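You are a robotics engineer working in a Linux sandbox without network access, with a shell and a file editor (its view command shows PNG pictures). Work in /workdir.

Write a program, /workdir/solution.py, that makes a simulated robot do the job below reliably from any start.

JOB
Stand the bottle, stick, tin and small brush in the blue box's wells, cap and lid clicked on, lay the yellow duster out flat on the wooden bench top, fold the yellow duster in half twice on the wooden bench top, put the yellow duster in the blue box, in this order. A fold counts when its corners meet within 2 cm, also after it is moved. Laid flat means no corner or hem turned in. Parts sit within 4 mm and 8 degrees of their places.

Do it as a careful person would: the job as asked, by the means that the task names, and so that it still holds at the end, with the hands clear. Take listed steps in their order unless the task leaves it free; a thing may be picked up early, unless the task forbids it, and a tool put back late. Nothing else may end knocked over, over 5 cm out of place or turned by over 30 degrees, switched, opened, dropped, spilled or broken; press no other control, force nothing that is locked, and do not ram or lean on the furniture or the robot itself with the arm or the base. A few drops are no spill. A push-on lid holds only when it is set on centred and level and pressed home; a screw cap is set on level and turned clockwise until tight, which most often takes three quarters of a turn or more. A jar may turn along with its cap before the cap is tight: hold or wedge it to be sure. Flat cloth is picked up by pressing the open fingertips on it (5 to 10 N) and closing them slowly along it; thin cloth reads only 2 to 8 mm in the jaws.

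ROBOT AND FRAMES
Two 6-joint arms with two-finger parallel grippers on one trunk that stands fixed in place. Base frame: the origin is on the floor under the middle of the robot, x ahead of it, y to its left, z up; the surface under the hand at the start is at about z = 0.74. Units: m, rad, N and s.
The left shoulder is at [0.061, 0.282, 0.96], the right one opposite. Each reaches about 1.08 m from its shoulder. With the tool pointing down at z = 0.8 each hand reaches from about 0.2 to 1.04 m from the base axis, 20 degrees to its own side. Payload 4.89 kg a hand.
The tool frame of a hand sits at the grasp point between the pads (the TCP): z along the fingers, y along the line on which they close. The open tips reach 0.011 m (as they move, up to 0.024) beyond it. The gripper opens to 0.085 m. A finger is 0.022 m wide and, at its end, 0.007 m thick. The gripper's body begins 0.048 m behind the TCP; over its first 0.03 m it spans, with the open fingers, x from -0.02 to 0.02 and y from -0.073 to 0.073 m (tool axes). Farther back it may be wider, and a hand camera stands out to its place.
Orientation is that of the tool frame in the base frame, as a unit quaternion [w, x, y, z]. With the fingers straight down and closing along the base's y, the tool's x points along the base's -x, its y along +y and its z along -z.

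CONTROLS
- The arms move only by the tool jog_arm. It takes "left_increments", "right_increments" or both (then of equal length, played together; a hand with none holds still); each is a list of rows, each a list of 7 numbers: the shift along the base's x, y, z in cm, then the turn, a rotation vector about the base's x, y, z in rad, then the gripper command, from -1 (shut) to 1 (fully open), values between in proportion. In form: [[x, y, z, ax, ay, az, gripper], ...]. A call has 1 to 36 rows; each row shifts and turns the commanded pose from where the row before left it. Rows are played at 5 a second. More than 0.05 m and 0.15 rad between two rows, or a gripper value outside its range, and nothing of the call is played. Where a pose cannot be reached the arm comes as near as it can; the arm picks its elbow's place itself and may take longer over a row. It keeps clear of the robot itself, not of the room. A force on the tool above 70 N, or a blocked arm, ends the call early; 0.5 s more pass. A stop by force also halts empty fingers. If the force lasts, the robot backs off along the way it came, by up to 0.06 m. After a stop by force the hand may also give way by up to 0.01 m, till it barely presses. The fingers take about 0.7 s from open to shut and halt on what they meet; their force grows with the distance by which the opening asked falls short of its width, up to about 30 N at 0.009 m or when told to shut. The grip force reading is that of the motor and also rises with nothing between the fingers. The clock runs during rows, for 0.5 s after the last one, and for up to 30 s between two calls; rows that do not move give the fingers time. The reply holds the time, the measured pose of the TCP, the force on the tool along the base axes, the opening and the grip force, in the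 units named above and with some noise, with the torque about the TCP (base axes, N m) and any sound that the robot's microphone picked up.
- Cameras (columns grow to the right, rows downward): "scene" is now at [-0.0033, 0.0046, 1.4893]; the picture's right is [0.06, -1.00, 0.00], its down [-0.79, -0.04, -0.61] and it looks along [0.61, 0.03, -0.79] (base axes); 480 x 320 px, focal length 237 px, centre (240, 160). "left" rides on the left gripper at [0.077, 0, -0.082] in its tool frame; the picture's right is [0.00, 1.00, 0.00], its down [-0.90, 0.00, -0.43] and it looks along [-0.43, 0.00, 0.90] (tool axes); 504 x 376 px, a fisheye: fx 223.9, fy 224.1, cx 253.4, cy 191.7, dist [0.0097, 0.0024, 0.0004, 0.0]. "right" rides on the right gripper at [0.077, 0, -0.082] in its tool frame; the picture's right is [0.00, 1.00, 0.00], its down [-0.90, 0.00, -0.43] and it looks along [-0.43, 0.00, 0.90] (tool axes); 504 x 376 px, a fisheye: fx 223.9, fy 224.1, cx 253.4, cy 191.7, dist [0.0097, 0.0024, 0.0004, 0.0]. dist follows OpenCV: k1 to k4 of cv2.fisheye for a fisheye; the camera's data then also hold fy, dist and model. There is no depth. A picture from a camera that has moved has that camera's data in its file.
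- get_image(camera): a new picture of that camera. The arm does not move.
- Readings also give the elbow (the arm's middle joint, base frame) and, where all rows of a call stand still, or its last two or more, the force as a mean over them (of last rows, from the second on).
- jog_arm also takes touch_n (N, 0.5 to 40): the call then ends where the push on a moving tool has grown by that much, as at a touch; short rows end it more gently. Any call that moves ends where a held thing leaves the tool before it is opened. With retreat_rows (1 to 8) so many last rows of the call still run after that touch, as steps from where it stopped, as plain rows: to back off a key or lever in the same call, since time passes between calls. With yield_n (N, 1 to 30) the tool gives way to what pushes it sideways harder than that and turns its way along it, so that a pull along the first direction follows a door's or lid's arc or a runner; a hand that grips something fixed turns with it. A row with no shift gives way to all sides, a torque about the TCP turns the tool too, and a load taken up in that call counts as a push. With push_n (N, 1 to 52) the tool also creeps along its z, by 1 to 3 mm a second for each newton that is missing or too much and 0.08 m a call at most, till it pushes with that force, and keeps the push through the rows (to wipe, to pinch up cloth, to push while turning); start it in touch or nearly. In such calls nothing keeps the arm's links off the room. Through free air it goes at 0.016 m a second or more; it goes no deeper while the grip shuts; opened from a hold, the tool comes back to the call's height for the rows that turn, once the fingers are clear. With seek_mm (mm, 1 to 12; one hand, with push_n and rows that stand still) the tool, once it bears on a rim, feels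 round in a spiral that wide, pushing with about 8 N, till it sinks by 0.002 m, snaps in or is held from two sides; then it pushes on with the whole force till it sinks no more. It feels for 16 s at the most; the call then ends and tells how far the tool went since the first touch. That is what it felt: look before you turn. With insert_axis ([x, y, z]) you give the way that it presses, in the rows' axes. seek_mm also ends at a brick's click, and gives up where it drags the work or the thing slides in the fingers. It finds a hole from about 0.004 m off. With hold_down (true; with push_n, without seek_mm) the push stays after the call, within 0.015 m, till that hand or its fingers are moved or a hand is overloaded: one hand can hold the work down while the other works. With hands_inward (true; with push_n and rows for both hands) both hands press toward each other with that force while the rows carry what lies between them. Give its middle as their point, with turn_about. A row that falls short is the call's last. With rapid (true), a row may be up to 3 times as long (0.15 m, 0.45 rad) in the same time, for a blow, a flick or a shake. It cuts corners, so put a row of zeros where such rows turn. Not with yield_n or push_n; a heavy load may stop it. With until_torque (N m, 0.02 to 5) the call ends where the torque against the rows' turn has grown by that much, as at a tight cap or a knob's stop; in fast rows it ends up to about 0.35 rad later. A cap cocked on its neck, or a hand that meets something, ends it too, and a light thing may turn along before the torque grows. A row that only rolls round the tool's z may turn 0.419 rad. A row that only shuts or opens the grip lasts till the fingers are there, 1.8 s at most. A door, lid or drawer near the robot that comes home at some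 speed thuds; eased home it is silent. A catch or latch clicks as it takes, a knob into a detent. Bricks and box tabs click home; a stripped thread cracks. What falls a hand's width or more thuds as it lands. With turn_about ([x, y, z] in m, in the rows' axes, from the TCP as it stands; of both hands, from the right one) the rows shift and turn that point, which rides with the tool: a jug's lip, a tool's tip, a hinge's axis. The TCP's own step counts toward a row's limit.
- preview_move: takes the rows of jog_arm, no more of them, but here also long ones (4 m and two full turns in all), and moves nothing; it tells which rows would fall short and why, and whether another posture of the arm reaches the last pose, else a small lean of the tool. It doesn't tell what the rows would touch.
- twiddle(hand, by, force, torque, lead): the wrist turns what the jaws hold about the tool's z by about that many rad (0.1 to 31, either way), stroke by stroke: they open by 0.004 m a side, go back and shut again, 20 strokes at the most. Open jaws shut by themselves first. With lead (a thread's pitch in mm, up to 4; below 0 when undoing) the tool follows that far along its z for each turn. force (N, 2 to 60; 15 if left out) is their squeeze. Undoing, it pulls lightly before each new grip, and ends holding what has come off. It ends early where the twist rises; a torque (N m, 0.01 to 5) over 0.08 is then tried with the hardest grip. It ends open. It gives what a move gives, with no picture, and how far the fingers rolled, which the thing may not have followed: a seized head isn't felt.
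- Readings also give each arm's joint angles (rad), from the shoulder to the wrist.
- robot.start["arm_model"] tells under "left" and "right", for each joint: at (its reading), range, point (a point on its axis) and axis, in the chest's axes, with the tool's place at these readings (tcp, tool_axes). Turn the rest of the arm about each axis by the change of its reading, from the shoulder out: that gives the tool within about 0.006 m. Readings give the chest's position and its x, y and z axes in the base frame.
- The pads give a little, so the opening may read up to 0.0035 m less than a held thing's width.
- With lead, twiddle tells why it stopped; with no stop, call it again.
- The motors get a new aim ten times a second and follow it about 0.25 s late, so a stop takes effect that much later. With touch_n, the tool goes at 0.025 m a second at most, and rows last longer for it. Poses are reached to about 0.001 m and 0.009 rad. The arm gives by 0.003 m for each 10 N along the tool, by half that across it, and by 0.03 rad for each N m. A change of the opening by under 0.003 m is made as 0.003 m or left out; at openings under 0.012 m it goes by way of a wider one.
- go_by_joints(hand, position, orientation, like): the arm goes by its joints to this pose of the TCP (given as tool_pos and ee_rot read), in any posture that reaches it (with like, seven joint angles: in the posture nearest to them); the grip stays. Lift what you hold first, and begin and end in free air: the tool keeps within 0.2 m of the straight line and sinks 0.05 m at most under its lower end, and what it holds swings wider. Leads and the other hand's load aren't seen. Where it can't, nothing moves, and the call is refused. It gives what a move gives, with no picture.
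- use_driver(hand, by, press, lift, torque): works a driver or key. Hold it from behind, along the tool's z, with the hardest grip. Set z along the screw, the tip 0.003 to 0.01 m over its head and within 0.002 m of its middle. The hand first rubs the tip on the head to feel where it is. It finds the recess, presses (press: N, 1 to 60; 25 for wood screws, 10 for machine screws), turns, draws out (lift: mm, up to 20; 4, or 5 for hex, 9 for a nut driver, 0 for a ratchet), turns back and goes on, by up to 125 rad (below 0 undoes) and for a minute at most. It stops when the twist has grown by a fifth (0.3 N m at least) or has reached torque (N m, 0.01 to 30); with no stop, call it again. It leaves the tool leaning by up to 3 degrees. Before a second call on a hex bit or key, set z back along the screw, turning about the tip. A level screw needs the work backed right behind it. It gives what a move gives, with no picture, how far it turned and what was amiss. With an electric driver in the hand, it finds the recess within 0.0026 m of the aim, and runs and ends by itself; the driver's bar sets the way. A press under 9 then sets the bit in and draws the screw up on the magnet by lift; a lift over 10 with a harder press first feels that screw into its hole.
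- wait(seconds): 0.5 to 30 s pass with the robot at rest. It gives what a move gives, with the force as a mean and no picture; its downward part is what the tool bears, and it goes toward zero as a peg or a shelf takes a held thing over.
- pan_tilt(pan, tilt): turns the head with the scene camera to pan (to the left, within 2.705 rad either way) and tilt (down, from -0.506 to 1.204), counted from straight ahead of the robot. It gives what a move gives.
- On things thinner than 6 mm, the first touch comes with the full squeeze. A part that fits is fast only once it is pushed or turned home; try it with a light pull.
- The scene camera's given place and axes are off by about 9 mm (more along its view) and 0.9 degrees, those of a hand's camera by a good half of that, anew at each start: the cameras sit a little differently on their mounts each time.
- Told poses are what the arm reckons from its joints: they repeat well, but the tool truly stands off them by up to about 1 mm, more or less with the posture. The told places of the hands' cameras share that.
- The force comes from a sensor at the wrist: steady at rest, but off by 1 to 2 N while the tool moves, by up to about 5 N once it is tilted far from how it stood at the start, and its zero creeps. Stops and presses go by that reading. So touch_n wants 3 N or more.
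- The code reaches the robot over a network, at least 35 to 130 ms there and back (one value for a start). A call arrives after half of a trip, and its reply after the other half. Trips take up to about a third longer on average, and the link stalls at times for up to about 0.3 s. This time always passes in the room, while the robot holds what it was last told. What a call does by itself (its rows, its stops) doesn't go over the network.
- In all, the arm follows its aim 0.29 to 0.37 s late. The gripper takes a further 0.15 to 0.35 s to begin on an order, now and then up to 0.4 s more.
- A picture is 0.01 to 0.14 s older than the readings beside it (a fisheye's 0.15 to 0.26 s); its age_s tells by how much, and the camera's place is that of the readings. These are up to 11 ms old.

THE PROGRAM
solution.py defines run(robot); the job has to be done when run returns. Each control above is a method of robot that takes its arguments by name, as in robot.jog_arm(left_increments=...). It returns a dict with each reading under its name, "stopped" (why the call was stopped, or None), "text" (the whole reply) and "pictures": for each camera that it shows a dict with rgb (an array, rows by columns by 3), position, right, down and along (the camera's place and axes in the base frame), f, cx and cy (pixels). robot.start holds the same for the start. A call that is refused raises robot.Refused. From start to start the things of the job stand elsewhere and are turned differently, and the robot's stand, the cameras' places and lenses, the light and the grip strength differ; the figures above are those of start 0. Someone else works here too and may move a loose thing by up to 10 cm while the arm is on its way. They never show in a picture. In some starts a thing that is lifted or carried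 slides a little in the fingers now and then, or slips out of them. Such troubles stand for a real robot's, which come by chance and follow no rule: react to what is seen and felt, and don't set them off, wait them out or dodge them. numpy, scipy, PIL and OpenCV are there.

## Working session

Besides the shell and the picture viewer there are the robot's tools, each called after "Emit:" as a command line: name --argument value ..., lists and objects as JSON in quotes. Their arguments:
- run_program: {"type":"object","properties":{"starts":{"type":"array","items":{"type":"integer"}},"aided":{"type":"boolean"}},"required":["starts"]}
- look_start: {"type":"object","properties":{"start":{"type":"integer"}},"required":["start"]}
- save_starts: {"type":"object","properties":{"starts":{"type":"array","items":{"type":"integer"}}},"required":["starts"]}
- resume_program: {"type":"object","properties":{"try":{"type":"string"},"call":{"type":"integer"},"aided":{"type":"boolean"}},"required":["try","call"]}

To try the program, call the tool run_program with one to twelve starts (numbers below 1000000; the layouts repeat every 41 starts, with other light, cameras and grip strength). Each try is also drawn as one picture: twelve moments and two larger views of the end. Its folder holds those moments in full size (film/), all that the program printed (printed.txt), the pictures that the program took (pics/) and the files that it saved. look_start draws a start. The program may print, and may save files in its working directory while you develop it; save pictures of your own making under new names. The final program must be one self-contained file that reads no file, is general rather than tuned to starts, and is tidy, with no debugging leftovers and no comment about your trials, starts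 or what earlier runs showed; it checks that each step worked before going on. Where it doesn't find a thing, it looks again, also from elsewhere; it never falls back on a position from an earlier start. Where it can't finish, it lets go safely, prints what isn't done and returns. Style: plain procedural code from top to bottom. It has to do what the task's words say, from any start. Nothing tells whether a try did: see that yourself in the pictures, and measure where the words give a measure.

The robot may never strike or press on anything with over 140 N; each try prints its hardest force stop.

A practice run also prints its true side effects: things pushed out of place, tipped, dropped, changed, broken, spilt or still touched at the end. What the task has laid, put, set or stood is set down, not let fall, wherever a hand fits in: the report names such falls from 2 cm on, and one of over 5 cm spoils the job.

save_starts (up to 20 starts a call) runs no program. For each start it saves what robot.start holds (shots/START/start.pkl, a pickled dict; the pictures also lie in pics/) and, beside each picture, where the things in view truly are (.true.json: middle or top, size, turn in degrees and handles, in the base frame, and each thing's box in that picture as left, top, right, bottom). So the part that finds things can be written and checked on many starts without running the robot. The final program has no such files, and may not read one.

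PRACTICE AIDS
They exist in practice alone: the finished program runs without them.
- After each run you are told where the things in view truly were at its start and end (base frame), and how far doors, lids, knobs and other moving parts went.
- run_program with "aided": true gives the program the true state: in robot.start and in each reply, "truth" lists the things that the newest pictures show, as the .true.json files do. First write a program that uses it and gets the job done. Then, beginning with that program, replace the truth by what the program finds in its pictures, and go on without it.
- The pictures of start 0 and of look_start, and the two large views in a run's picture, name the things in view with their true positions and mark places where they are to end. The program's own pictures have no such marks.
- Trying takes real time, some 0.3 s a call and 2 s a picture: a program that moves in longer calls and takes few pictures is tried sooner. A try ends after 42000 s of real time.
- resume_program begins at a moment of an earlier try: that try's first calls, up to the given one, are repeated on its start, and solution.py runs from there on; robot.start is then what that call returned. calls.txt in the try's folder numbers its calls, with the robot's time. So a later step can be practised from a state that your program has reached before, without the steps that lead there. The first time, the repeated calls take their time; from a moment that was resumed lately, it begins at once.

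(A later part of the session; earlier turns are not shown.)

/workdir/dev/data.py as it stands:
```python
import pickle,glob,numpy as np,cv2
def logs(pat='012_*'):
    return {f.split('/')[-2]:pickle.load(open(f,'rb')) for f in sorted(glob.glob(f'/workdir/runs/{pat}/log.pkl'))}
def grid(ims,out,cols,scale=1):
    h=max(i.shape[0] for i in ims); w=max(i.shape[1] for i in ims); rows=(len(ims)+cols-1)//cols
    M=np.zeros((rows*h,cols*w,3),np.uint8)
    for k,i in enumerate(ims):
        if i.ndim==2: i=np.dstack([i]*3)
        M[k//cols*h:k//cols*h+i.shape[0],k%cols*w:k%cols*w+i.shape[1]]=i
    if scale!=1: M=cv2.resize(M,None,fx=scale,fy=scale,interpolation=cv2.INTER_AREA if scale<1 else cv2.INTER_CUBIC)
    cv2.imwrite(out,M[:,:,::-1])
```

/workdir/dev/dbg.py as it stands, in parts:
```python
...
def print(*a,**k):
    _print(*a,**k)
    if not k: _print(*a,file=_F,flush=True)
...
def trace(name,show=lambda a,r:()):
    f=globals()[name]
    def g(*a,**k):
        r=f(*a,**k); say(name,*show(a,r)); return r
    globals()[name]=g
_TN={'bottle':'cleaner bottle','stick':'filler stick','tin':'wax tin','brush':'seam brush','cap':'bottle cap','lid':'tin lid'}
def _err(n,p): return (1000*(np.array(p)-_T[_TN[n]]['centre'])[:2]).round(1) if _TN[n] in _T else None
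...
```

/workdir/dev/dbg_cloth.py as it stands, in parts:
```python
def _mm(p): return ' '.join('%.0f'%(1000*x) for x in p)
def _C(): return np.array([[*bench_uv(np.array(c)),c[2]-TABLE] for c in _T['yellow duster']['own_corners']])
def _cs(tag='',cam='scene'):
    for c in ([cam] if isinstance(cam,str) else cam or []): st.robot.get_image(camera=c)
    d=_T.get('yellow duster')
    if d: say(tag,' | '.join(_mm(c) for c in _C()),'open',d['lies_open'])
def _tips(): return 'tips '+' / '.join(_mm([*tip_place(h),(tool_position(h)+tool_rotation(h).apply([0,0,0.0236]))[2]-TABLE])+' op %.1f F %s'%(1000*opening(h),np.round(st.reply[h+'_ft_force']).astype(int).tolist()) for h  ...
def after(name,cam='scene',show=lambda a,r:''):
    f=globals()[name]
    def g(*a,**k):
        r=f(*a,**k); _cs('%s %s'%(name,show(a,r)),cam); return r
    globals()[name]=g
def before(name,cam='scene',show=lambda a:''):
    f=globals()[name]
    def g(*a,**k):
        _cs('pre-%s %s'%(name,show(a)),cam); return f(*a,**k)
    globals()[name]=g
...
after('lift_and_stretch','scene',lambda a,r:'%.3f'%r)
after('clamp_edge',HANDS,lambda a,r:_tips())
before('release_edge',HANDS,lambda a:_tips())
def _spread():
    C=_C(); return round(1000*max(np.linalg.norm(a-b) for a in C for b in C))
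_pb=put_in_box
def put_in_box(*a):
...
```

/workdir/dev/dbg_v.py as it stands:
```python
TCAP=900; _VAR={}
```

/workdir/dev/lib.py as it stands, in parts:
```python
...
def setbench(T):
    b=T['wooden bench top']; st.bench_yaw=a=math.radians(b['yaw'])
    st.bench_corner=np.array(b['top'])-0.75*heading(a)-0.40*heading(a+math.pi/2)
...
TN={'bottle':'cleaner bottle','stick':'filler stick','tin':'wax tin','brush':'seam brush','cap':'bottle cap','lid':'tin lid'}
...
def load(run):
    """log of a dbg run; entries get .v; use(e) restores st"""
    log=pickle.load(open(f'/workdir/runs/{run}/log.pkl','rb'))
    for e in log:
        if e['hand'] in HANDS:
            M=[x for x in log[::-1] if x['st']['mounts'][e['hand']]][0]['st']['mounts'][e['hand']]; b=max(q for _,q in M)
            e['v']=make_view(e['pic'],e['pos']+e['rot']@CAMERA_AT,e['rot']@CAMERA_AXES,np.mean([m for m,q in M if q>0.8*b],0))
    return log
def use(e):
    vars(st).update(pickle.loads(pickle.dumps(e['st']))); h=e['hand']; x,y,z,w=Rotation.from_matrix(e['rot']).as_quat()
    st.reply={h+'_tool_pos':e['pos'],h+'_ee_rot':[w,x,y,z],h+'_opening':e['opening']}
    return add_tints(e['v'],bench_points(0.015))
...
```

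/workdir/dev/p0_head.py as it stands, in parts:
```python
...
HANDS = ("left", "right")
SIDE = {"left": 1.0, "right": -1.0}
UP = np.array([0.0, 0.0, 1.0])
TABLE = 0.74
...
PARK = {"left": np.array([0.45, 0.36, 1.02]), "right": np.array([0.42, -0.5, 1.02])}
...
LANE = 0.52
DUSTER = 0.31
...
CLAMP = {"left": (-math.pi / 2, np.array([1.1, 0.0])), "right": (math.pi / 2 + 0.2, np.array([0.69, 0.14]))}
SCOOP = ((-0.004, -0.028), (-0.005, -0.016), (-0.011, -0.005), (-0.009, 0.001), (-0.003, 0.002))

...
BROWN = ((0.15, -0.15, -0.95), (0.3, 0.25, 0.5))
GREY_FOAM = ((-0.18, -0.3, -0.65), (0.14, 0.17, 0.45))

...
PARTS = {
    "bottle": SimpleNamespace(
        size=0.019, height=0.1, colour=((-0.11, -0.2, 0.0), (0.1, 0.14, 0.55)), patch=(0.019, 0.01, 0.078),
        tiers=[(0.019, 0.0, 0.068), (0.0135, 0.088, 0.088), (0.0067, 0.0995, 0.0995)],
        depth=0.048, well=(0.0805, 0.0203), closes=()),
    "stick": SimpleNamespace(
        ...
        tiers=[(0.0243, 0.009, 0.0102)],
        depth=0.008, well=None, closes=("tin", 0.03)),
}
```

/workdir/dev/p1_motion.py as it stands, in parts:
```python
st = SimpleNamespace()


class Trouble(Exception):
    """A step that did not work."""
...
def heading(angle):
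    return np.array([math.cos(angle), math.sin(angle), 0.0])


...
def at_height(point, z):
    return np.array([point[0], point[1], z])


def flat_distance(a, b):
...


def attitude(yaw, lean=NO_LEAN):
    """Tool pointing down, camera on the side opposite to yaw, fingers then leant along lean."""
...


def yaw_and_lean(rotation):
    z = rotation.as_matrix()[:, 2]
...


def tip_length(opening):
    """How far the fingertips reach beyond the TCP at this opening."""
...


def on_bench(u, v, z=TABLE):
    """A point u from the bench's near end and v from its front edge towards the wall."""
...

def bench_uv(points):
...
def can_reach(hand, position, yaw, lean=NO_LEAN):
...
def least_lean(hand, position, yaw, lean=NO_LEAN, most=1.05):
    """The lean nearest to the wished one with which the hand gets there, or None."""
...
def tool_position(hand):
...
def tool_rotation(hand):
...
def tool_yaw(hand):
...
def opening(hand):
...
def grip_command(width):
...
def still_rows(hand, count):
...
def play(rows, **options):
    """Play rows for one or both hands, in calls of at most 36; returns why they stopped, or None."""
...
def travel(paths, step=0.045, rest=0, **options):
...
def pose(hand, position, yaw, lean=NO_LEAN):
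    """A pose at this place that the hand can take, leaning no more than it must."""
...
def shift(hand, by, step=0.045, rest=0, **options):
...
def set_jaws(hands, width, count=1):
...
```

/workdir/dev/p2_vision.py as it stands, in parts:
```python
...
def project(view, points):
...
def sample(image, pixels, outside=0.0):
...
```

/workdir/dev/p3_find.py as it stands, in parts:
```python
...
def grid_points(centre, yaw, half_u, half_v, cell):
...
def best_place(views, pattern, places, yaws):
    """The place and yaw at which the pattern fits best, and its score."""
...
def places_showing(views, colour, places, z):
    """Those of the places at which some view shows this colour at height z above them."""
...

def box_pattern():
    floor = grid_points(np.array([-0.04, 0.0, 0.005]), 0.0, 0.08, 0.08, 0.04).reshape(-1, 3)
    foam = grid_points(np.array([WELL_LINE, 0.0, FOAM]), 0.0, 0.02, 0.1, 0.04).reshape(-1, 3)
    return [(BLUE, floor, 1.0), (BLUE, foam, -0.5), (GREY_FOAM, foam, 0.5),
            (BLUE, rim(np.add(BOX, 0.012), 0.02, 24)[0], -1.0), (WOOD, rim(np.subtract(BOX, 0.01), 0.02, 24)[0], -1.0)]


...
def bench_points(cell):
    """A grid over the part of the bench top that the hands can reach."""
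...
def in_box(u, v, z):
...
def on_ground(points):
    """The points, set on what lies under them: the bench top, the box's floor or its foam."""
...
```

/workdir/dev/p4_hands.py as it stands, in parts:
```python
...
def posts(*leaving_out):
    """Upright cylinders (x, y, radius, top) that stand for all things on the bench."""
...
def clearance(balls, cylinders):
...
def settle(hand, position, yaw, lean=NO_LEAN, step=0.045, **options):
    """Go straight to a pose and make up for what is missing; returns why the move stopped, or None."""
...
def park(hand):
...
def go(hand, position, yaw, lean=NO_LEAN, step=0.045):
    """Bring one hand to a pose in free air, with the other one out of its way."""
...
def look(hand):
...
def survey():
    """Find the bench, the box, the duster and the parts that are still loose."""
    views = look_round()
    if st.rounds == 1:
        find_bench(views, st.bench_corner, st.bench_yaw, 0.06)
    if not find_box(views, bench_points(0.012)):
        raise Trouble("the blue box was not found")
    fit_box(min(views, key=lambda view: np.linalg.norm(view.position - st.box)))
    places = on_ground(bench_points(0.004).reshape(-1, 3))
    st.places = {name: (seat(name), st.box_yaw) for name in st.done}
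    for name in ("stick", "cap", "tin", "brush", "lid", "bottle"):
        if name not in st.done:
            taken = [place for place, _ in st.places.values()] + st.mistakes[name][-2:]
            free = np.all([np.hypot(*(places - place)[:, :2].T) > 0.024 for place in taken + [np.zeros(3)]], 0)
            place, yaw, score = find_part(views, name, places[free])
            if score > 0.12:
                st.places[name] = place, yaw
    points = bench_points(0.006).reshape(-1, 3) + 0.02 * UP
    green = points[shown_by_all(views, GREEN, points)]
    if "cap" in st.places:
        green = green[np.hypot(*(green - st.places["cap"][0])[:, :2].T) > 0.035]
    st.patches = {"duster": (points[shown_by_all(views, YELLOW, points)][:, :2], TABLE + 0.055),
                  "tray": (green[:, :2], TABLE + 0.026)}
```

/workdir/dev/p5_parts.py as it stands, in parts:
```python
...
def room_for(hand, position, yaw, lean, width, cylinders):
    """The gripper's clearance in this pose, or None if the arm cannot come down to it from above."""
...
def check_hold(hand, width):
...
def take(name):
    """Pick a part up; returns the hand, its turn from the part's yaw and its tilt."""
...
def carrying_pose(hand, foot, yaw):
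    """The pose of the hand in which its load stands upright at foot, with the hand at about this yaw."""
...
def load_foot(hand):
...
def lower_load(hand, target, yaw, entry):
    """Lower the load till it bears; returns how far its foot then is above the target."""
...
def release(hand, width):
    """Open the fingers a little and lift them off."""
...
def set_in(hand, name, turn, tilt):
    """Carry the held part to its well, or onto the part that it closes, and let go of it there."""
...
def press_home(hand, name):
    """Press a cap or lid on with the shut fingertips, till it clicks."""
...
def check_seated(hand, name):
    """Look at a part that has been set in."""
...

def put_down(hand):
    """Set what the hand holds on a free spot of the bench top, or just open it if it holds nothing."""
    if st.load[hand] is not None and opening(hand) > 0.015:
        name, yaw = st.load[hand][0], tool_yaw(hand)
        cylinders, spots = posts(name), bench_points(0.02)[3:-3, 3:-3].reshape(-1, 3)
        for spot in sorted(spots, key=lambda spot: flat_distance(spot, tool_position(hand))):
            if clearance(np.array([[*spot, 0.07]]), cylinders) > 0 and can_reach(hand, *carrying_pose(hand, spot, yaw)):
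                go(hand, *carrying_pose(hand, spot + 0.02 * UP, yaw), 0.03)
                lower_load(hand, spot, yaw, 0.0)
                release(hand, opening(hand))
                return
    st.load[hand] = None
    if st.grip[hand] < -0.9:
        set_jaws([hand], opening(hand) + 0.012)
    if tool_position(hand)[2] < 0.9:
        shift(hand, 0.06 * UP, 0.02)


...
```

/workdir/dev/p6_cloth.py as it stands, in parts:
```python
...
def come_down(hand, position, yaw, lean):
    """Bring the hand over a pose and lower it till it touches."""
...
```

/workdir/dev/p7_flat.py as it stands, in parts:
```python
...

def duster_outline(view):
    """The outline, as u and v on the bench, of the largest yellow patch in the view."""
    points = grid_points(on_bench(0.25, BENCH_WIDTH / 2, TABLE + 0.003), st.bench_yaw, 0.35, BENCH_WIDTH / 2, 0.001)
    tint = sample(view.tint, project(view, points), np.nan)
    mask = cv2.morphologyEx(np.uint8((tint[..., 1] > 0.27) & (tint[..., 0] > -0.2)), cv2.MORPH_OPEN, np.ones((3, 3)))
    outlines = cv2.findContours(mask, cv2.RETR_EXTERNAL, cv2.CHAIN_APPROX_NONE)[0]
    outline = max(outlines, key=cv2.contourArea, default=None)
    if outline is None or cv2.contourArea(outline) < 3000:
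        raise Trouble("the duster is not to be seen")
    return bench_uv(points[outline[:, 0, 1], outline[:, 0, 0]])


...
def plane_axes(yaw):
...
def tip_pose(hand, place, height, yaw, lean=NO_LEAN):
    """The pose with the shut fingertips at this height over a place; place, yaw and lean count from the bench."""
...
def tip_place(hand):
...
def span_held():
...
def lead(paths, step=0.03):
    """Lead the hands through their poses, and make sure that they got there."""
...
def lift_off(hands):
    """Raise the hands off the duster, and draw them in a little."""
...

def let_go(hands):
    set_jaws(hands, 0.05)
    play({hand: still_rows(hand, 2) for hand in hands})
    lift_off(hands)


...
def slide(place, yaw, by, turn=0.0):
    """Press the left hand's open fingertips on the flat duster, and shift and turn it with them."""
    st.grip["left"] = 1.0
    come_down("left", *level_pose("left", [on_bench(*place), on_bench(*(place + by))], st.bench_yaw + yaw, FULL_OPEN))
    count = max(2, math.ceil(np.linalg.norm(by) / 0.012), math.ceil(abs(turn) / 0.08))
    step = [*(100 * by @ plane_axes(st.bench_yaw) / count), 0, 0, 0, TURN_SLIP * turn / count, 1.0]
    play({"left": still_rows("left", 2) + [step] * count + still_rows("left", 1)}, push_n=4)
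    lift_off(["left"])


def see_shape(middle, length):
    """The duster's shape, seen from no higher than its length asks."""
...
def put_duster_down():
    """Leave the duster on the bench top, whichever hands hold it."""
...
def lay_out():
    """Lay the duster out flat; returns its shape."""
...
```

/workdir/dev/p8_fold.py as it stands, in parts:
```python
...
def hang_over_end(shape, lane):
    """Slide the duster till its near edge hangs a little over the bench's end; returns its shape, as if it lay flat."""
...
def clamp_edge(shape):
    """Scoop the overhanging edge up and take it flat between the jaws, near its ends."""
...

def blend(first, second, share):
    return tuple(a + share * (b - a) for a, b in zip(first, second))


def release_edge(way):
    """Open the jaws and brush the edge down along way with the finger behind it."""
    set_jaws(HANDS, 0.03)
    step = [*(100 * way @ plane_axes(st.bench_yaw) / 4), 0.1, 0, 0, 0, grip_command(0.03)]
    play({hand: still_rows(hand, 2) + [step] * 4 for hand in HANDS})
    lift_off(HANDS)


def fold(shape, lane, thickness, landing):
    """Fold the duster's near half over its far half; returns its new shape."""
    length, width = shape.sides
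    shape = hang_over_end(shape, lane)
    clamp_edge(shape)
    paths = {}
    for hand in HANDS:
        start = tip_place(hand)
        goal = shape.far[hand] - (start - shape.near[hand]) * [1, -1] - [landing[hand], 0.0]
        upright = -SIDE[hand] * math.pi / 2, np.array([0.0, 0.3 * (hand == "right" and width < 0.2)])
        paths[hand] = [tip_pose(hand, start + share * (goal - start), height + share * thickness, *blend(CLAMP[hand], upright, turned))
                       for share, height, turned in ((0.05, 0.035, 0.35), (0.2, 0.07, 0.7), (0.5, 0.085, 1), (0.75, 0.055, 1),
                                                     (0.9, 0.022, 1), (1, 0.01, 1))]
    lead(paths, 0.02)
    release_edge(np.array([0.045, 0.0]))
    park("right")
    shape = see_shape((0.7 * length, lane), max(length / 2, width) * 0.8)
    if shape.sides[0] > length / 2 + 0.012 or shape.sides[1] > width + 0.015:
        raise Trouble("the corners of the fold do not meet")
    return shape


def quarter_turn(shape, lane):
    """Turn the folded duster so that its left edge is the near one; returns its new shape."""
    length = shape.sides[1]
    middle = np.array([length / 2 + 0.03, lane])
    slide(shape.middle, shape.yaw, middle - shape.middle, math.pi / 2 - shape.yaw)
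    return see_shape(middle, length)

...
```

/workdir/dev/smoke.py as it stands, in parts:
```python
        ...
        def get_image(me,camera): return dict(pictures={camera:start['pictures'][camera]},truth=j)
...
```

```bash
cd /workdir/dev && python3 - <<'E'
import re
s=open('p8_fold.py').read()
a=s.index('def blend(')
s=s[:a]+'''def blend(first, second, share):
    return tuple(a + share * (b - a) for a, b in zip(first, second))


def upright(hand, width):
    """Yaw and lean of a hand that holds an edge of this width with its fingers down, clear of the other hand."""
    return -SIDE[hand] * math.pi / 2, np.array([0.0, 0.3 * (hand == "right" and width < 0.2)])


def see_corner(hand, near):
    """Where the hand's camera shows the corner of the duster that lies just ahead of its fingers."""
    view = look(hand)
    points = grid_points(on_bench(*near, TABLE + 0.002), st.bench_yaw, 0.03, 0.03, 0.0005)
    places = bench_uv(points[is_duster(view, points)]) * [1, SIDE[hand]]
    places = places[places[:, 0] > tip_place(hand)[0] + 0.006]
    return np.percentile(places, 98, axis=0) * [1, SIDE[hand]] if len(places) > 100 else near


def check_folded(shape, length, width):
    if np.any(shape.sides > [length + 0.011, width + 0.014]) or min(shape.sides) < DUSTER / 2 - 0.012 or shape.gap > 0.017:
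        raise Trouble("the corners of the folded duster do not meet")
    return shape


def fold(shape, lane, width):
    """Fold the duster's near half over its far half; returns its new shape."""
    shape = hang_over_end(shape, lane)
    clamp_edge(shape)
    starts = {hand: tip_place(hand) for hand in HANDS}
    grips = {hand: (starts[hand] - shape.near[hand]) * [-1, 1] - [FLAP[width < 0.2], 0.0] for hand in HANDS}
    lead({hand: [tip_pose(hand, starts[hand] + share * (shape.far[hand] + grips[hand] - starts[hand]), height,
                          *blend(CLAMP[hand], upright(hand, width), turned)) for share, height, turned in ARC]
          for hand in HANDS}, 0.02)
    for height in (0.012, 0.005):
        lead({hand: [tip_pose(hand, see_corner(hand, shape.far[hand]) + grips[hand],
                              height + 0.025 * upright(hand, width)[1][1], *upright(hand, width))] for hand in HANDS}, 0.005)
    let_go(HANDS, 0.075)
    park("right")
    return check_folded(see_shape((0.7 * DUSTER, lane), 0.8 * width), DUSTER / 2, width)


def quarter_turn(shape, lane):
    """Turn the folded duster so that its left edge is the near one; returns its new shape."""
    middle = np.array([DUSTER / 2 + 0.03, lane])
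    slide(shape.middle, shape.yaw, middle - shape.middle, math.pi / 2 - shape.yaw)
    return see_shape(middle, DUSTER)


def put_in_box(shape, lane):
    """Carry the folded duster by its last crease, and trail it into the box."""
    clamp_edge(hang_over_end(shape, lane))
    turn, span, paths = st.box_yaw - st.bench_yaw, span_held(), {}
    for hand in HANDS:
        yaw, lean = upright(hand, span)
        paths[hand] = [tip_pose(hand, tip_place(hand) + [u, 0.0], height, *blend(CLAMP[hand], (yaw, lean), turned))
                       for u, height, turned in ((0.01, 0.04, 0.3), (0.06, 0.12, 0.6), (0.1, 0.2, 0.7))]
        for u, height, tilt in ((0.05, 0.2, 0.3), (0.05, 0.165, 0.3), (-0.04, 0.07, 0.45), (-0.082, 0.026, 0.5)):
            paths[hand].append(tip_pose(hand, bench_uv(in_box(u, SIDE[hand] * span / 2, 0.0)), height, yaw + turn,
                                        (lean + [tilt, 0.0]) @ plane_axes(turn)))
    lead(paths, 0.02)
    set_jaws(HANDS, 0.03)
    back = [*(-0.4 * heading(st.box_yaw)[:2]), 0.1, 0, 0, 0, grip_command(0.03)]
    play({hand: still_rows(hand, 2) + [back] * 4 for hand in HANDS})
    lift_off(HANDS)
    park("right")
    middle = bench_uv(in_box(-0.039, 0.0, 0.0))
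    if flat_distance(check_folded(see_shape(middle, DUSTER / 2), DUSTER / 2 + 0.003, DUSTER / 2).middle, middle) > 0.032:
        raise Trouble("the duster does not lie within the box")


def pack_duster():
    st.patches.pop("duster", None)
    lane = LANE - 0.04
    for _ in range(10):
        try:
            shape = fold(lay_out(), LANE, DUSTER)
            shape = fold(quarter_turn(shape, lane), lane, DUSTER / 2)
            put_in_box(shape, lane)
            return
        except Trouble as trouble:
            print("duster:", trouble)
            put_duster_down()
    raise Trouble("the duster is not folded and in the box")
'''
open('p8_fold.py','w').write(s)
s=open('p0_head.py').read()
s=s.replace('SCOOP = (','FLAP = (0.001, 0.006)\nARC = ((0.05, 0.04, 0.35), (0.2, 0.075, 0.7), (0.5, 0.09, 1), (0.75, 0.058, 1), (0.9, 0.027, 1), (0.98, 0.018, 1))\nSCOOP = (')
open('p0_head.py','w').write(s)
s=open('p7_flat.py').read()
s=s.replace('''def duster_outline(view):''','''def is_duster(view, points):
    tint = sample(view.tint, project(view, points), np.nan)
    return (tint[..., 1] > 0.27) & (tint[..., 0] > -0.2)


def duster_outline(view):''')
s=s.replace('''    tint = sample(view.tint, project(view, points), np.nan)
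    mask = cv2.morphologyEx(np.uint8((tint[..., 1] > 0.27) & (tint[..., 0] > -0.2)), cv2.MORPH_OPEN, np.ones((3, 3)))''','''    mask = cv2.morphologyEx(np.uint8(is_duster(view, points)), cv2.MORPH_OPEN, np.ones((3, 3)))''')
s=s.replace('''def let_go(hands):
    set_jaws(hands, 0.05)
''','''def let_go(hands, width=0.05):
    set_jaws(hands, width)
''')
s=s.replace('''    st.grip["left"] = 1.0
    come_down("left", *level''','''    st.grip["left"] = 1.0
    by = by * (1 + 0.005 / max(np.linalg.norm(by), 0.04))
    come_down("left", *level''')
open('p7_flat.py','w').write(s)
E
cat smoke.py
```

```text
# kinematic mock: runs solution.py (with wrappers) on a saved start; parts skipped, duster outlines faked by stage
import sys,os,pickle,glob,json,math,inspect,numpy as np
from scipy.spatial.transform import Rotation as R
os.makedirs('/tmp/smoke',exist_ok=True); os.chdir('/tmp/smoke')
src=open('/workdir/solution.py').read()
for s in [int(a) for a in sys.argv[1:]] or [0]:
    G={'__name__':'sol'}; exec(compile(src,'solution.py','exec'),G); st=G['st']
    start=pickle.load(open(f'/workdir/shots/{s}/start.pkl','rb'))
    j=json.load(open(glob.glob(f'/workdir/shots/{s}/**/*scene*.true.json',recursive=True)[0])); j=j if isinstance(j,list) else j.get('things',j)
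    T={t['name']:t for t in j}
    class Robot:
        Refused=RuntimeError
        def __init__(me): me.start=dict(start,truth=j); me.r=dict(me.start); me.r['text']=''; me.r['stopped']=None
        def jog_arm(me,**k):
            r=dict(me.r); n=0
            for h in('left','right'):
                rows=k.get(h+'_increments')
                if not rows: continue
                assert 0<len(rows)<=36 and (not n or n==len(rows)); n=len(rows)
                p=np.array(r[h+'_tool_pos'],float); w,x,y,z=r[h+'_ee_rot']; q=R.from_quat([x,y,z,w]); lim=3 if k.get('rapid') else 1
                for row in rows:
                    assert len(row)==7 and np.linalg.norm(row[:3])<=5*lim and np.linalg.norm(row[3:6])<=.15*lim and -1<=row[6]<=1,row
                    if 'touch_n' in k and row is not rows[0] and (abs(row[2])<1e-6 or p[2]<0.765): continue
                    p=p+np.array(row[:3])/100; q=R.from_rotvec(row[3:6])*q
                x,y,z,w=q.as_quat(); r[h+'_tool_pos']=p; r[h+'_ee_rot']=[w,x,y,z]; r[h+'_opening']=max(.002,(row[6]+1)/2*.085)
            r['time_s']+=.5+n/5; me.r=r; return r
        def wait(me,seconds): return me.r
        def preview_move(me,**k): return dict(text='')
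        def get_image(me,camera): return dict(pictures={camera:start['pictures'][camera]},truth=j)
    def first_look():
        b=T['wooden bench top']; a=st.bench_yaw=math.radians(b['yaw']); H=G['heading']
        st.bench_corner=np.array(b['top'])-0.75*H(a)-0.40*H(a+math.pi/2); st.box=G['on_bench'](0.185,0.165); st.box_yaw=a
    def poly(*P):
        P=np.array(P,float); return np.concatenate([np.linspace(a,b,int(np.linalg.norm(b-a)/.001),endpoint=False) for a,b in zip(P,np.roll(P,-1,0))])
    rect=lambda u0,u1,v0,v1: poly((u0,v0),(u1,v0),(u1,v1),(u0,v1))
    seen=[0]
    def outline(view):
        f=[x.function for x in inspect.stack(0)]; L=G['LANE']; k=sum(n in globals().setdefault('done',[]) for n in ())
        fr={x.function:x.frame for x in inspect.stack(0)}
        if 'trail_from_corner' in f: return poly((.02,.67),(.2,.43),(.32,.41),(.29,.52))
        if 'take_two_corners' in f: return poly((.13,.69),(.09,.40),(.37,.42))
        if 'lay_sheet' in f: return rect(-.03,.24,L-.15,L+.15)
        if 'hang_over_end' in f: s=fr['hang_over_end'].f_locals; w=s['shape'].sides[1]/2; return rect(-.018,s['lengths']['left']-.022,s['lane']-w,s['lane']+w)
        if 'quarter_turn' in f: s=fr['quarter_turn'].f_locals; w=s['shape'].sides[0]/2; return rect(.03,.03+s['length'],s['lane']-w,s['lane']+w)
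        if 'fold' in f and 'lay_out' not in f: s=fr['fold'].f_locals; w=s['width']/2; return rect(s['length']/2-.02,s['length']-.02,s['lane']-w,s['lane']+w)
        if 'put_in_box' in f: return rect(.07,.22,.09,.24)
        seen[0]+=1
        return [poly((.07,.4),(.19,.31),(.19,.53),(.07,.52)),poly((.03,.38),(.31,.38),(.3,.6),(.25,.66),(.03,.66)),rect(-.01,.25,L-.152,L+.152),rect(.015,.32,L-.152,L+.152)][min(seen[0]-1,3)]
    G.update(first_look=first_look,pack_part=lambda n:st.done.append(n),duster_outline=outline,look=lambda h:None)
    G['survey']=lambda:None
    r=Robot(); G['run'](r); print(s,'ok, time',round(r.r['time_s']))
```

```bash
cd /workdir/dev && cat > t19.py <<'E'
from lib import *
import json
rng=np.random.default_rng(0); res={}
for s in range(41):
    j=json.load(open(glob.glob(f'/workdir/shots/{s}/**/*scene*.true.json',recursive=True)[0])); j=j if isinstance(j,list) else j.get('things',j)
    T={t['name']:t for t in j}; setbench(T)
    for name in ('bottle','stick','brush'):
        if TN[name] not in T: continue
        for k in range(4):
            yaw=rng.uniform(0,6.28); place=at_height(T[TN[name]]['centre'],TABLE)+0.02*heading(yaw); half=np.max(PARTS[name].size); ok=[]
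            for tilt in (0.8,0.7,0.9,0.6,1.0,0.5,0.4,0.3,0,-0.3):
                for hand in HANDS:
                    for flip in (0,math.pi):
                        lean=-tilt*heading(yaw)[:2]
                        p=place+(0.004+0.006*math.cos(tilt)+0.011*abs(math.sin(tilt)))*UP-attitude(yaw+flip,lean).apply([0,0,tip_length(2*half)-0.006])
                        if can_reach(hand,p,yaw+flip,lean) and can_reach(hand,p+0.08*UP,yaw+flip,lean): ok.append(tilt)
            res.setdefault(name,[]).append(max(ok,default=-9))
for n,r in res.items(): r=np.array(r); print(n,len(r),[(t,round(np.mean(r>=t),2)) for t in (0.7,0.5,0.4,0.3,0,-0.3)])
E
python3 t19.py
```

```text
bottle 164 [(0.7, np.float64(0.96)), (0.5, np.float64(0.96)), (0.4, np.float64(0.96)), (0.3, np.float64(0.97)), (0, np.float64(0.98)), (-0.3, np.float64(1.0))]
stick 164 [(0.7, np.float64(0.73)), (0.5, np.float64(0.74)), (0.4, np.float64(0.76)), (0.3, np.float64(0.79)), (0, np.float64(0.81)), (-0.3, np.float64(0.95))]
brush 164 [(0.7, np.float64(0.59)), (0.5, np.float64(0.66)), (0.4, np.float64(0.7)), (0.3, np.float64(0.72)), (0, np.float64(0.79)), (-0.3, np.float64(0.9))]
```

```bash
cd /workdir/dev && python3 - <<'E'
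s=open('p0_head.py').read()
s=s.replace('''
st = SimpleNamespace()
''','''
# The parts that topple easily: stripes across each from its foot on (dark or in the part's colour, from, to,
# half width), and how far from its foot it is held as it lies.
TOPPLED = {
    "bottle": (((False, 0.002, 0.072, 0.019), (False, 0.078, 0.099, 0.009)), 0.046),
    "stick": (((True, 0.0, 0.007, 0.01), (False, 0.008, 0.058, 0.0105)), 0.034),
    "brush": (((True, 0.0, 0.016, 0.026), (False, 0.017, 0.034, 0.0275)), 0.024),
}

st = SimpleNamespace()
''')
s=s.replace('GREY_FOAM =','DARK = ((-0.1, -0.2, -1.3), (0.3, 0.35, 0.75))\nGREY_FOAM =')
open('p0_head.py','w').write(s)
s=open('p3_find.py').read()
s=s.replace('''def box_pattern():''','''def toppled_pattern(name):
    """The stripes of a part that lies on its side with its top towards x, and none of its colour round about."""
    (stripes, grip), part = TOPPLED[name], PARTS[name]
    z = 2 * part.size[1] if np.ndim(part.size) else 1.2 * part.size
    pattern, outside = [], []
    for dark, start, end, half in stripes:
        inside = np.array([[x - grip, y, z] for x in np.linspace(start + 0.002, end - 0.002, 5) for y in np.linspace(-0.75, 0.75, 4) * half])
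        pattern.append((DARK if dark else part.colour, inside, 0.35 if end - start < 0.025 and start != 0.017 else 0.65))
        outside += [[x, side * (half + gap), z] for x in inside[::4, 0] for side in (-1, 1) for gap in (0.004, 0.01)]
    outside += [[x - grip, y, z] for x in (-0.009, -0.004, part.height + 0.004, part.height + 0.009) for y in inside[:4, 1]]
    return pattern + [(part.colour, np.array(outside), -1.5)]


def box_pattern():''')
open('p3_find.py','w').write(s)
E
cat > t20.py <<'E'
from lib import *
def best(views,name,places,yaws): return best_place(views,toppled_pattern(name),places,yaws)
Y=np.arange(24)*math.pi/12
for r in sys.argv[1:]:
    log=load(r); log=[e for e in log if e['hand'] in HANDS]
    groups=[]; 
    for e in log:
        if 'survey' in e['tag']:
            if not groups or groups[-1][-1]['call']<e['call']-5: groups.append([])
            groups[-1].append(e)
    for g in groups[:3]:
        views=[use(e) for e in g]; out=''
        for name in TOPPLED:
            t=g[-1]['truth'].get(TN[name])
            if not t: continue
            places=places_showing(views,PARTS[name].colour,on_ground(bench_points(0.004).reshape(-1,3)),0.015)
            p,y,sc=best(views,name,places,Y); out+=' | %s tilt %s off %.0f yaw %.0f/%.0f score %.2f'%(name,t.get('tilt'),1000*flat_distance(p,t['centre']),math.degrees(y),t['yaw'],sc)
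        print(r,g[0]['call'],out)
    for e in log:
        if 'take' in e['tag'] and e['truth'].get('seam brush',{}).get('tilt')==90:
            v=use(e); t=e['truth']['seam brush']; p,y,sc=best([v],'brush',grid_points(at_height(t['centre'],TABLE),0,0.024,0.024,0.003).reshape(-1,3),Y)
            p,y,sc=best([v],'brush',grid_points(p,0,0.004,0.004,0.001).reshape(-1,3),y+np.linspace(-.15,.15,7))
            print('  close',np.round(1000*(p-0.007*heading(y)-t['centre'])[:2]),round(math.degrees(y)),t['yaw'],round(sc,2))
E
python3 t20.py 047_start2 044_start39 047_start0 047_start10 047_start13 047_start40
```

```text
Traceback (most recent call last):
  File "/workdir/dev/t20.py", line 13, in <module>
    for name in TOPPLED:
                ^^^^^^^
NameError: name 'TOPPLED' is not defined
```

```bash
cd /workdir/dev && grep -n "TOPPLED\|DARK" p*.py | head; python3 - <<'E'
s=open('p0_head.py').read()
print(repr(s[s.index('"tin", 0.03)'):][:80]))
E
```

```text
p0_head.py:45:DARK = ((-0.1, -0.2, -1.3), (0.3, 0.35, 0.75))
p3_find.py:104:    (stripes, grip), part = TOPPLED[name], PARTS[name]
p3_find.py:109:        pattern.append((DARK if dark else part.colour, inside, 0.35 if end - start < 0.025 and start != 0.017 else 0.65))
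'"tin", 0.03)),\n}\n\n'
```

```bash
cd /workdir/dev && python3 - <<'E'
s=open('p0_head.py').read()
s=s.replace('''"tin", 0.03)),
}
''','''"tin", 0.03)),
}

# A part that topples easily: how far from its foot it is held as it lies, and the stripes across it
# (colour, start and end from the foot, half width, weight).
TOPPLED = {
    "bottle": (0.046, [(PARTS["bottle"].colour, 0.002, 0.072, 0.019, 0.75), (PARTS["bottle"].colour, 0.078, 0.099, 0.009, 0.25)]),
    "stick": (0.034, [(DARK, 0.0, 0.007, 0.01, 0.25), (PARTS["stick"].colour, 0.008, 0.058, 0.0105, 0.75)]),
    "brush": (0.024, [(DARK, 0.0, 0.016, 0.026, 0.5), (PARTS["brush"].colour, 0.017, 0.034, 0.0275, 0.5)]),
}
''')
open('p0_head.py','w').write(s)
s=open('p3_find.py').read()
a=s.index('def toppled_pattern'); b=s.index('def box_pattern')
s=s[:a]+'''def toppled_pattern(name):
    """The stripes of a part that lies on its side with its top towards x, and none of its colour round about."""
    (grip, stripes), part = TOPPLED[name], PARTS[name]
    z = 2 * part.size[1] if np.ndim(part.size) else 1.2 * part.size
    pattern, outside = [], []
    for colour, start, end, half, weight in stripes:
        along, across = np.linspace(start + 0.002, end - 0.002, 5) - grip, np.linspace(-0.75, 0.75, 4) * half
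        pattern.append((colour, np.array([[x, y, z] for x in along for y in across]), weight))
        outside += [[x, side * (half + gap), z] for x in along for side in (-1, 1) for gap in (0.004, 0.01)]
    outside += [[x - grip, y, z] for x in (-0.009, -0.004, part.height + 0.004, part.height + 0.009) for y in across]
    return pattern + [(colour, np.array(outside), -1.5 * weight) for colour, *_, weight in stripes]


'''+s[b:]
open('p3_find.py','w').write(s)
E
tail -5 p0_head.py; python3 t20.py 047_start2 044_start39 047_start0 047_start10 047_start13 047_start40
```

```text
    "bottle": (0.046, [(PARTS["bottle"].colour, 0.002, 0.072, 0.019, 0.75), (PARTS["bottle"].colour, 0.078, 0.099, 0.009, 0.25)]),
    "stick": (0.034, [(DARK, 0.0, 0.007, 0.01, 0.25), (PARTS["stick"].colour, 0.008, 0.058, 0.0105, 0.75)]),
    "brush": (0.024, [(DARK, 0.0, 0.016, 0.026, 0.5), (PARTS["brush"].colour, 0.017, 0.034, 0.0275, 0.5)]),
}

047_start2 4  | bottle tilt 0 off 359 yaw 60/-53 score 0.29 | stick tilt 0 off 16 yaw 315/-162 score 0.22 | brush tilt 0 off 20 yaw 255/104 score 0.24
047_start2 108  | bottle tilt 0 off 270 yaw 90/8 score 0.26 | stick tilt 0 off 12 yaw 0/-101 score 0.15 | brush tilt 90 off 8 yaw 15/116 score 0.44
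047_start2 140  | bottle tilt 0 off 264 yaw 120/8 score 0.31 | stick tilt 0 off 19 yaw 75/-101 score 0.20 | brush tilt 90 off 8 yaw 30/115 score 0.50
  close [-2.  4.] 27 116.0 0.62
  close [-2.  4.] 27 116.0 0.58
  close [-2.  3.] 24 116.0 0.59
  close [-2.  4.] 27 116.0 0.59
  close [-3.  4.] 24 115.0 0.63
  close [ 0. 24.] 243 115.0 0.28
  close [-2.  3.] 24 114.0 0.63
  close [ 4. 22.] 237 114.0 0.28
  close [-3.  4.] 21 111.0 0.61
  close [-3.  4.] 21 111.0 0.59
  close [-3.  4.] 21 111.0 0.63
  close [-3.  5.] 21 111.0 0.58
044_start39 4  | bottle tilt 0 off 79 yaw 150/-136 score 0.27 | stick tilt 0 off 16 yaw 345/134 score 0.26 | brush tilt 0 off 1 yaw 45/-44 score 0.29
044_start39 106  | bottle tilt 0 off 166 yaw 195/-107 score 0.22 | stick tilt 0 off 18 yaw 75/164 score 0.16 | brush tilt 90 off 6 yaw 240/-35 score 0.59
044_start39 134  | bottle tilt 0 off 177 yaw 120/-107 score 0.25 | stick tilt 0 off 16 yaw 75/164 score 0.20 | brush tilt 90 off 7 yaw 240/-34 score 0.54
  close [-3.  3.] 237 -35.0 0.63
  close [-12. -10.] 57 -35.0 0.38
  close [-4.  4.] 237 -34.0 0.63
  close [-2.  2.] 234 -39.0 0.66
  close [-4.  4.] 231 -39.0 0.64
  close [-1.  1.] 231 -39.0 0.67
  close [-4.  3.] 231 -38.0 0.64
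  close [-1.  0.] 231 -38.0 0.67
  close [-3.  4.] 234 -37.0 0.64
  close [0. 1.] 231 -37.0 0.63
047_start0 4  | bottle tilt 0 off 311 yaw 165/-14 score 0.26 | stick tilt 0 off 16 yaw 345/116 score 0.19 | brush tilt 0 off 6 yaw 165/68 score 0.28
047_start0 136  | bottle tilt 0 off 231 yaw 105/46 score 0.25 | stick tilt 0 off 13 yaw 0/146 score 0.13 | brush tilt 0 off 28 yaw 285/-45 score 0.19
047_start10 4  | bottle tilt 0 off 1 yaw 60/-42 score 0.23 | stick tilt 0 off 15 yaw 270/-65 score 0.25 | brush tilt 0 off 11 yaw 0/-90 score 0.35
047_start13 4  | bottle tilt 0 off 7 yaw 60/-97 score 0.20 | stick tilt 0 off 7 yaw 0/32 score 0.23 | brush tilt 0 off 1 yaw 90/1 score 0.26
047_start40 4  | bottle tilt 0 off 159 yaw 120/-158 score 0.17 | stick tilt 0 off 14 yaw 270/-78 score 0.24 | brush tilt 0 off 3 yaw 120/27 score 0.27
047_start40 75  | bottle tilt 0 off 80 yaw 120/-129 score 0.19 | stick tilt 0 off 8 yaw 285/-34 score 0.16 | brush tilt 0 off 7 yaw 300/27 score 0.27
```

```bash
cd /workdir/dev && python3 - <<'E'
s=open('p5_parts.py').read()
a=s.index('def put_down(')
s=s[:a]+'''def free_spot(hand, suits):
    """The nearest spot of the bench top, and the hand's yaw there, at which there is room for its load."""
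    cylinders, spots = posts(st.load[hand][0]), bench_points(0.02)[3:-3, 3:-3].reshape(-1, 3)
    for spot in sorted(spots, key=lambda spot: flat_distance(spot, tool_position(hand))):
        if clearance(np.array([[*spot, 0.065]]), cylinders) > 0:
            for turn in (0.0, 0.8, -0.8, 1.6, -1.6, 2.4, -2.4, math.pi):
                room = room_for(hand, *carrying_pose(hand, spot, tool_yaw(hand) + turn), opening(hand) + 0.01, cylinders)
                if room is not None and room > 0.005 and suits(spot, turn):
                    return spot, tool_yaw(hand) + turn
    return None


def put_down(hand, suits=lambda spot, turn: True):
    """Set what the hand holds on a free spot of the bench top, or just open it if it holds nothing."""
    found = st.load[hand] is not None and opening(hand) > 0.015 and free_spot(hand, suits)
    if found:
        go(hand, *carrying_pose(hand, found[0] + 0.025 * UP, found[1]), 0.03)
        lower_load(hand, *found, 0.004)
        release(hand, opening(hand))
        return
    st.load[hand] = None
    if st.grip[hand] < -0.9:
        set_jaws([hand], opening(hand) + 0.012)
    if tool_position(hand)[2] < 0.9:
        shift(hand, 0.06 * UP, 0.02)


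def see_toppled(views, name):
    """The place of a part that lies on its side and the yaw from its foot to its top, or None."""
    pattern, yaws = toppled_pattern(name), np.arange(24) * math.pi / 12
    places = places_showing(views, PARTS[name].colour, on_ground(bench_points(0.004).reshape(-1, 3)), 0.02)
    place, yaw, score = best_place(views, pattern, places, yaws)
    if score < 0.3:
        return None
    hand = HANDS[int(bench_uv(place)[1] < 0.35)]
    st.grip[hand] = 1.0
    go(hand, *pose(hand, place + 0.14 * UP + 0.06 * heading(st.bench_yaw), st.bench_yaw))
    views = [look(hand)]
    place, yaw, _ = best_place(views, pattern, grid_points(place, 0.0, 0.036, 0.036, 0.003).reshape(-1, 3), yaws)
    place, yaw, score = best_place(views, pattern, grid_points(place, 0.0, 0.004, 0.004, 0.001).reshape(-1, 3),
                                   yaw + np.linspace(-0.15, 0.15, 7))
    return (place, yaw) if score > 0.45 else None


def toppled_grasp(name, place, yaw, tilts):
    """A hand and its pose that take a lying part with the first of these tilts towards its foot that can be had, or None."""
    width, cylinders = 2 * np.max(PARTS[name].size), posts(name, "duster")
    for tilt in tilts:
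        lean = -tilt * heading(yaw)[:2]
        contact = place + (0.004 + 0.006 * math.cos(tilt) + 0.011 * abs(math.sin(tilt))) * UP
        for hand in HANDS:
            for facing in (yaw, yaw + math.pi):
                position = contact - attitude(facing, lean).apply([0, 0, tip_length(width) - 0.006])
                room = room_for(hand, position, facing, lean, width + 0.016, cylinders)
                if room is not None and room > 0.002:
                    return hand, position, facing, lean
    return None


def stand_up(name, place, yaw):
    """Take a lying part and stand it on the bench top; or first lay it where a hand can take it that way."""
    steep, width = (0.8, 0.7, 0.9, 0.6), 2 * np.max(PARTS[name].size)
    direct = toppled_grasp(name, place, yaw, steep)
    grasp = direct or toppled_grasp(name, place, yaw, sorted(np.arange(-9, 6) / 10, key=abs))
    if grasp is None:
        raise Trouble("there is no way to take hold of the lying %s" % name)
    hand, position, facing, lean = grasp
    st.grip[hand] = grip_command(width + 0.016)
    go(hand, position + 0.05 * UP, facing, lean)
    settle(hand, position, facing, lean, 0.005, touch_n=8)
    set_jaws([hand], 0.0)
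    check_hold(hand, width)
    foot, turn = place, Rotation.from_euler("z", yaw)
    if direct:
        foot = place + np.min(PARTS[name].size) * UP - TOPPLED[name][0] * heading(yaw)
        turn = Rotation.from_euler("zyz", [math.pi / 2, math.pi / 2, yaw])
    to_tool = tool_rotation(hand).inv()
    st.load[hand] = name, to_tool.apply(foot - tool_position(hand)) * [1, 0, 1], to_tool * turn
    shift(hand, 0.08 * UP, 0.02)
    put_down(hand, lambda spot, turn: direct or toppled_grasp(name, spot, yaw + turn, steep))


def pack_part(name):
    """Stand one part in its well, or click it onto the part that it closes."""
    for attempt in range(9):
        try:
            views = survey() if attempt or not st.rounds else None
            lying = attempt and name in TOPPLED and see_toppled(views, name)
            if lying:
                stand_up(name, *lying)
                continue
            if name not in st.places:
                raise Trouble("the %s was not found" % name)
            hand, turn, tilt = take(name)
            st.heard = []
            set_in(hand, name, turn, tilt)
            if not PARTS[name].well:
                press_home(hand, name)
            check_seated(hand, name)
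            st.done.append(name)
            return
        except Trouble as trouble:
            print("%s: %s" % (name, trouble))
            for hand in HANDS:
                put_down(hand)
    raise Trouble("the %s is not in the box" % name)
'''
open('p5_parts.py','w').write(s)
s=open('p4_hands.py').read()
s=s.replace('''"tray": (green[:, :2], TABLE + 0.026)}
''','''"tray": (green[:, :2], TABLE + 0.026)}
    return views
''').replace('''parts that are still loose."""''','''parts that are still loose; returns the views."""''')
open('p4_hands.py','w').write(s)
E
cat dbg_parts.py; python3 - <<'E'
from scipy.spatial.transform import Rotation as R
import numpy as np
print(R.from_euler("zyz",[np.pi/2,np.pi/2,0.3]).as_matrix().round(2))
E
```

```text
_sv=survey
def survey():
    _sv(); b=[(n[:3],None if n not in st.places else round(float(np.linalg.norm(_err(n,st.places[n][0]))))) for n in PARTS if _TN[n] in _T]
    b=[x for x in b if x[1] is None or x[1]>6]
    if b: say('survey',b)
_ml=measure_load
def measure_load(hand,view):
    n,o,t=st.load[hand]; _ml(hand,view); m=0.; n,o2,t2=st.load[hand]
    if o2 is not o or np.linalg.norm(_err(n,load_foot(hand)))>2.5: say(n,'load moved',round(m,1),(1000*(o2-o)).round(1),'tilt',round(math.degrees(math.acos(min(1,t.apply(UP)@t2.apply(UP)))),1),'err',_err(n,load_foot(hand)),_T.get(_TN[n],{}).get('tilt'))
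_ll=lower_load
def lower_load(hand,*a):
    r=_ll(hand,*a)
    if abs(r)>0.004: say(st.load[hand][0],'short',round(1000*r,1))
    return r
[[-0.3  -0.    0.96]
 [ 0.96  0.    0.3 ]
 [-0.    1.    0.  ]]
```

```bash
cd /workdir/dev && python3 - <<'E'
s=open('dbg_cloth.py').read()
s=s.replace("before('release_edge',HANDS,lambda a:_tips())\n",'''_lg=let_go
def let_go(hands,width=0.05):
    if width>0.06: _cs('pre-release '+_tips(),'left')
    _lg(hands,width)
trace('see_corner',lambda a,r:(a[0],_mm(a[1]),'->',_mm(r)))
_ld=lead
def lead(paths,step=0.03):
    import inspect
    if inspect.stack(0)[1].function=='put_in_box':
        _ld({h:paths[h][:5] for h in paths},step); _cs('hanging '+_tips(),'left')
        _ld({h:paths[h][5:] for h in paths},step); _cs('pre-release '+_tips(),'left')
    else: _ld(paths,step)
''').replace("after('clamp_edge',HANDS,","after('clamp_edge','left',")
s=s[:s.index('_pb=put_in_box')]+'''_ck=check_folded
def check_folded(shape,length,width):
    C=_C(); d=np.sort([np.linalg.norm(C[i]-C[j]) for i in range(4) for j in range(i)])
    print('F1 pairs %s'%_mm(d[:2]) if width>0.2 else '%s spread %s'%('BOX' if C[:,1].max()<0.3 else 'F2',_mm(d[-1:])),'seen',_mm([*shape.sides,shape.gap]))
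    return _ck(shape,length,width)
'''
open('dbg_cloth.py','w').write(s)
open('dbg_top.py','w').write('''_pp=pack_part
def pack_part(name):
    if name in _VAR.get(START,''):
        if not st.rounds: survey()
        place,yaw=st.places[name]; part=PARTS[name]; rng=np.random.default_rng(START+len(name)); cyl=posts(name); done=False
        for d in (yaw+math.pi/2+math.pi*rng.permutation(2) if name=='brush' else rng.uniform(0,6.28,40)):
            r=np.min(part.size); z=min(part.height-0.006,0.066)
            if name!='brush' and clearance(np.array([[*(place+k*heading(d)+0.01*UP),0.03] for k in (0.03,0.03+part.height/2,0.02+part.height)]),cyl)<0: continue
            a=place+(z+tip_length(0))*UP-(r+0.016)*heading(d); b=a+(0.009+2.2*r)*heading(d)
            for hand in HANDS:
                for y in (d+math.pi/2,d-math.pi/2):
                    l=least_lean(hand,b,y,most=0.5)
                    if done or l is None: continue
                    off=-attitude(y,l).apply([0,0,tip_length(0)])-tip_length(0)*UP
                    if not (can_reach(hand,a+off,y,l) and can_reach(hand,a+off+0.06*UP,y,l)): continue
                    st.grip[hand]=-1.0; go(hand,a+off+0.06*UP,y,l); settle(hand,a+off,y,l,0.02); travel({hand:[(b+off,y,l)]},0.03 if name=='brush' else 0.01); shift(hand,0.09*UP); done=True
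        st.robot.get_image(camera='scene'); print('toppled',name,done,_T[_TN[name]].get('tilt'))
    _pp(name)
trace('see_toppled',lambda a,r:(a[1],r and (_err(a[1],r[0]),round(math.degrees(r[1]))),_T[_TN[a[1]]]))
_su=stand_up
def stand_up(name,*a):
    _su(name,*a); st.robot.get_image(camera='scene'); print('stood',name,'tilt',_T[_TN[name]].get('tilt'))
''')
open('dbg_v.py','w').write("TCAP=1050; _VAR=dict(zip([0,1,2,3,5,10,13,18,26,32,39,40],['bottle','stick','brush']*4))\n")
s=open('smoke.py').read()
s=s.replace("s['length']","0.31").replace("rect(0.31/2-.02,0.31-.02,","rect(0.31/2-.02,0.31-.02,").replace("G['survey']=lambda:None","G['survey']=lambda:None; G['see_corner']=lambda h,n:n")
open('smoke.py','w').write(s)
E
./build.sh dbg.py dbg_cloth.py dbg_var.py dbg_v.py dbg_top.py && python3 smoke.py 0 39 2>&1 | tail -15
cat > t21.py <<'E'
# mock test of stand_up with saved state
from lib import *
import time
log=load('047_start2'); e=[x for x in log if x['call']==118][0]; use(e)
class Rb:
    def jog_arm(me,**k):
        r=dict(st.reply); r['text']=''; r['stopped']=None
        for h in HANDS:
            rows=k.get(h+'_increments')
            if not rows: continue
            p=tool_position(h); q=tool_rotation(h)
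            for row in rows:
                assert np.linalg.norm(row[:3])<=5 and np.linalg.norm(row[3:6])<=.15,row
                p=p+np.array(row[:3])/100; q=Rotation.from_rotvec(row[3:6])*q
            x,y,z,w=q.as_quat(); r[h+'_tool_pos']=p; r[h+'_ee_rot']=[w,x,y,z]; r[h+'_opening']=max(W,(row[6]+1)/2*.085)
        return r
st.robot=Rb(); _rel=release
def release(h,w): print('  released',h,bench_uv(load_foot(h)).round(2),'z %.3f'%load_foot(h)[2],'up',(tool_rotation(h)*st.load[h][2]).apply(UP).round(2),'lean',yaw_and_lean(tool_rotation(h))[1].round(2)); _rel(h,w)
for name in TOPPLED:
  for yaw in (0,1.5,3,4.5):
    for h in HANDS: st.reply.update({h+'_tool_pos':PARK[h],h+'_ee_rot':[0,0,1,0],h+'_opening':.085}); st.load[h]=None
    W=2*np.max(PARTS[name].size)-0.002; t=time.time(); p=np.array([0.87,-0.18,TABLE]); st.places.pop('brush',None)
    print(name,yaw,'direct',toppled_grasp(name,p,yaw,(0.8,0.7,0.9,0.6)) is not None,end='')
    try: stand_up(name,p,yaw)
    except Trouble as x: print(x)
    st.places.pop(name,None)
    if time.time()-t>3: print('  slow',time.time()-t)
E
python3 t21.py
```

```text
1804 ../solution.py
F1 pairs 67 75 seen 155 310 0
F2 spread 196 seen 155 155 0
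F2 spread 196 seen 150 150 0
0 ok, time 277
F1 pairs 67 74 seen 155 310 0
F2 spread 196 seen 155 155 0
F2 spread 196 seen 150 150 0
39 ok, time 276
bottle 0 direct Falsebottle 1.5 direct Truebottle 3 direct TrueTraceback (most recent call last):
  File "/workdir/dev/t21.py", line 24, in <module>
    try: stand_up(name,p,yaw)
         ~~~~~~~~^^^^^^^^^^^^
  File "/workdir/dev/p5_parts.py", line 312, in stand_up
    put_down(hand, lambda spot, turn: direct or toppled_grasp(name, spot, yaw + turn, steep))
    ~~~~~~~~^^^^^^^^^^^^^^^^^^^^^^^^^^^^^^^^^^^^^^^^^^^^^^^^^^^^^^^^^^^^^^^^^^^^^^^^^^^^^^^^^
  File "/workdir/dev/p5_parts.py", line 249, in put_down
    go(hand, *carrying_pose(hand, found[0] + 0.025 * UP, found[1]), 0.03)
    ~~^^^^^^^^^^^^^^^^^^^^^^^^^^^^^^^^^^^^^^^^^^^^^^^^^^^^^^^^^^^^^^^^^^^
  File "/workdir/dev/p4_hands.py", line 89, in go
    approach(hand, position, yaw, lean, step)
    ~~~~~~~~^^^^^^^^^^^^^^^^^^^^^^^^^^^^^^^^^
  File "/workdir/dev/p4_hands.py", line 79, in approach
    stopped = travel({hand: way_over(hand, position, yaw, lean)}, step)
  File "/workdir/dev/p1_motion.py", line 194, in travel
    return play({hand: rows[hand] + still_rows(hand, rest) for hand in rows}, **options)
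  File "/workdir/dev/p1_motion.py", line 157, in play
    reply = keep(st.robot.jog_arm(**{hand + "_increments": part[hand] for hand in part}, **options))
                 ~~~~~~~~~~~~~~~~^^^^^^^^^^^^^^^^^^^^^^^^^^^^^^^^^^^^^^^^^^^^^^^^^^^^^^^^^^^^^^^^^^
  File "/workdir/dev/t21.py", line 13, in jog_arm
    assert np.linalg.norm(row[:3])<=5 and np.linalg.norm(row[3:6])<=.15,row
           ^^^^^^^^^^^^^^^^^^^^^^^^^^^^^^^^^^^^^^^^^^^^^^^^^^^^^^^^^^^^
AssertionError: [-0.08170941563693246, 0.0547334948305056, -0.17663759360512232, -0.11974875726823611, 0.07577814418164952, 0.06094544299647536, -1.0]
```

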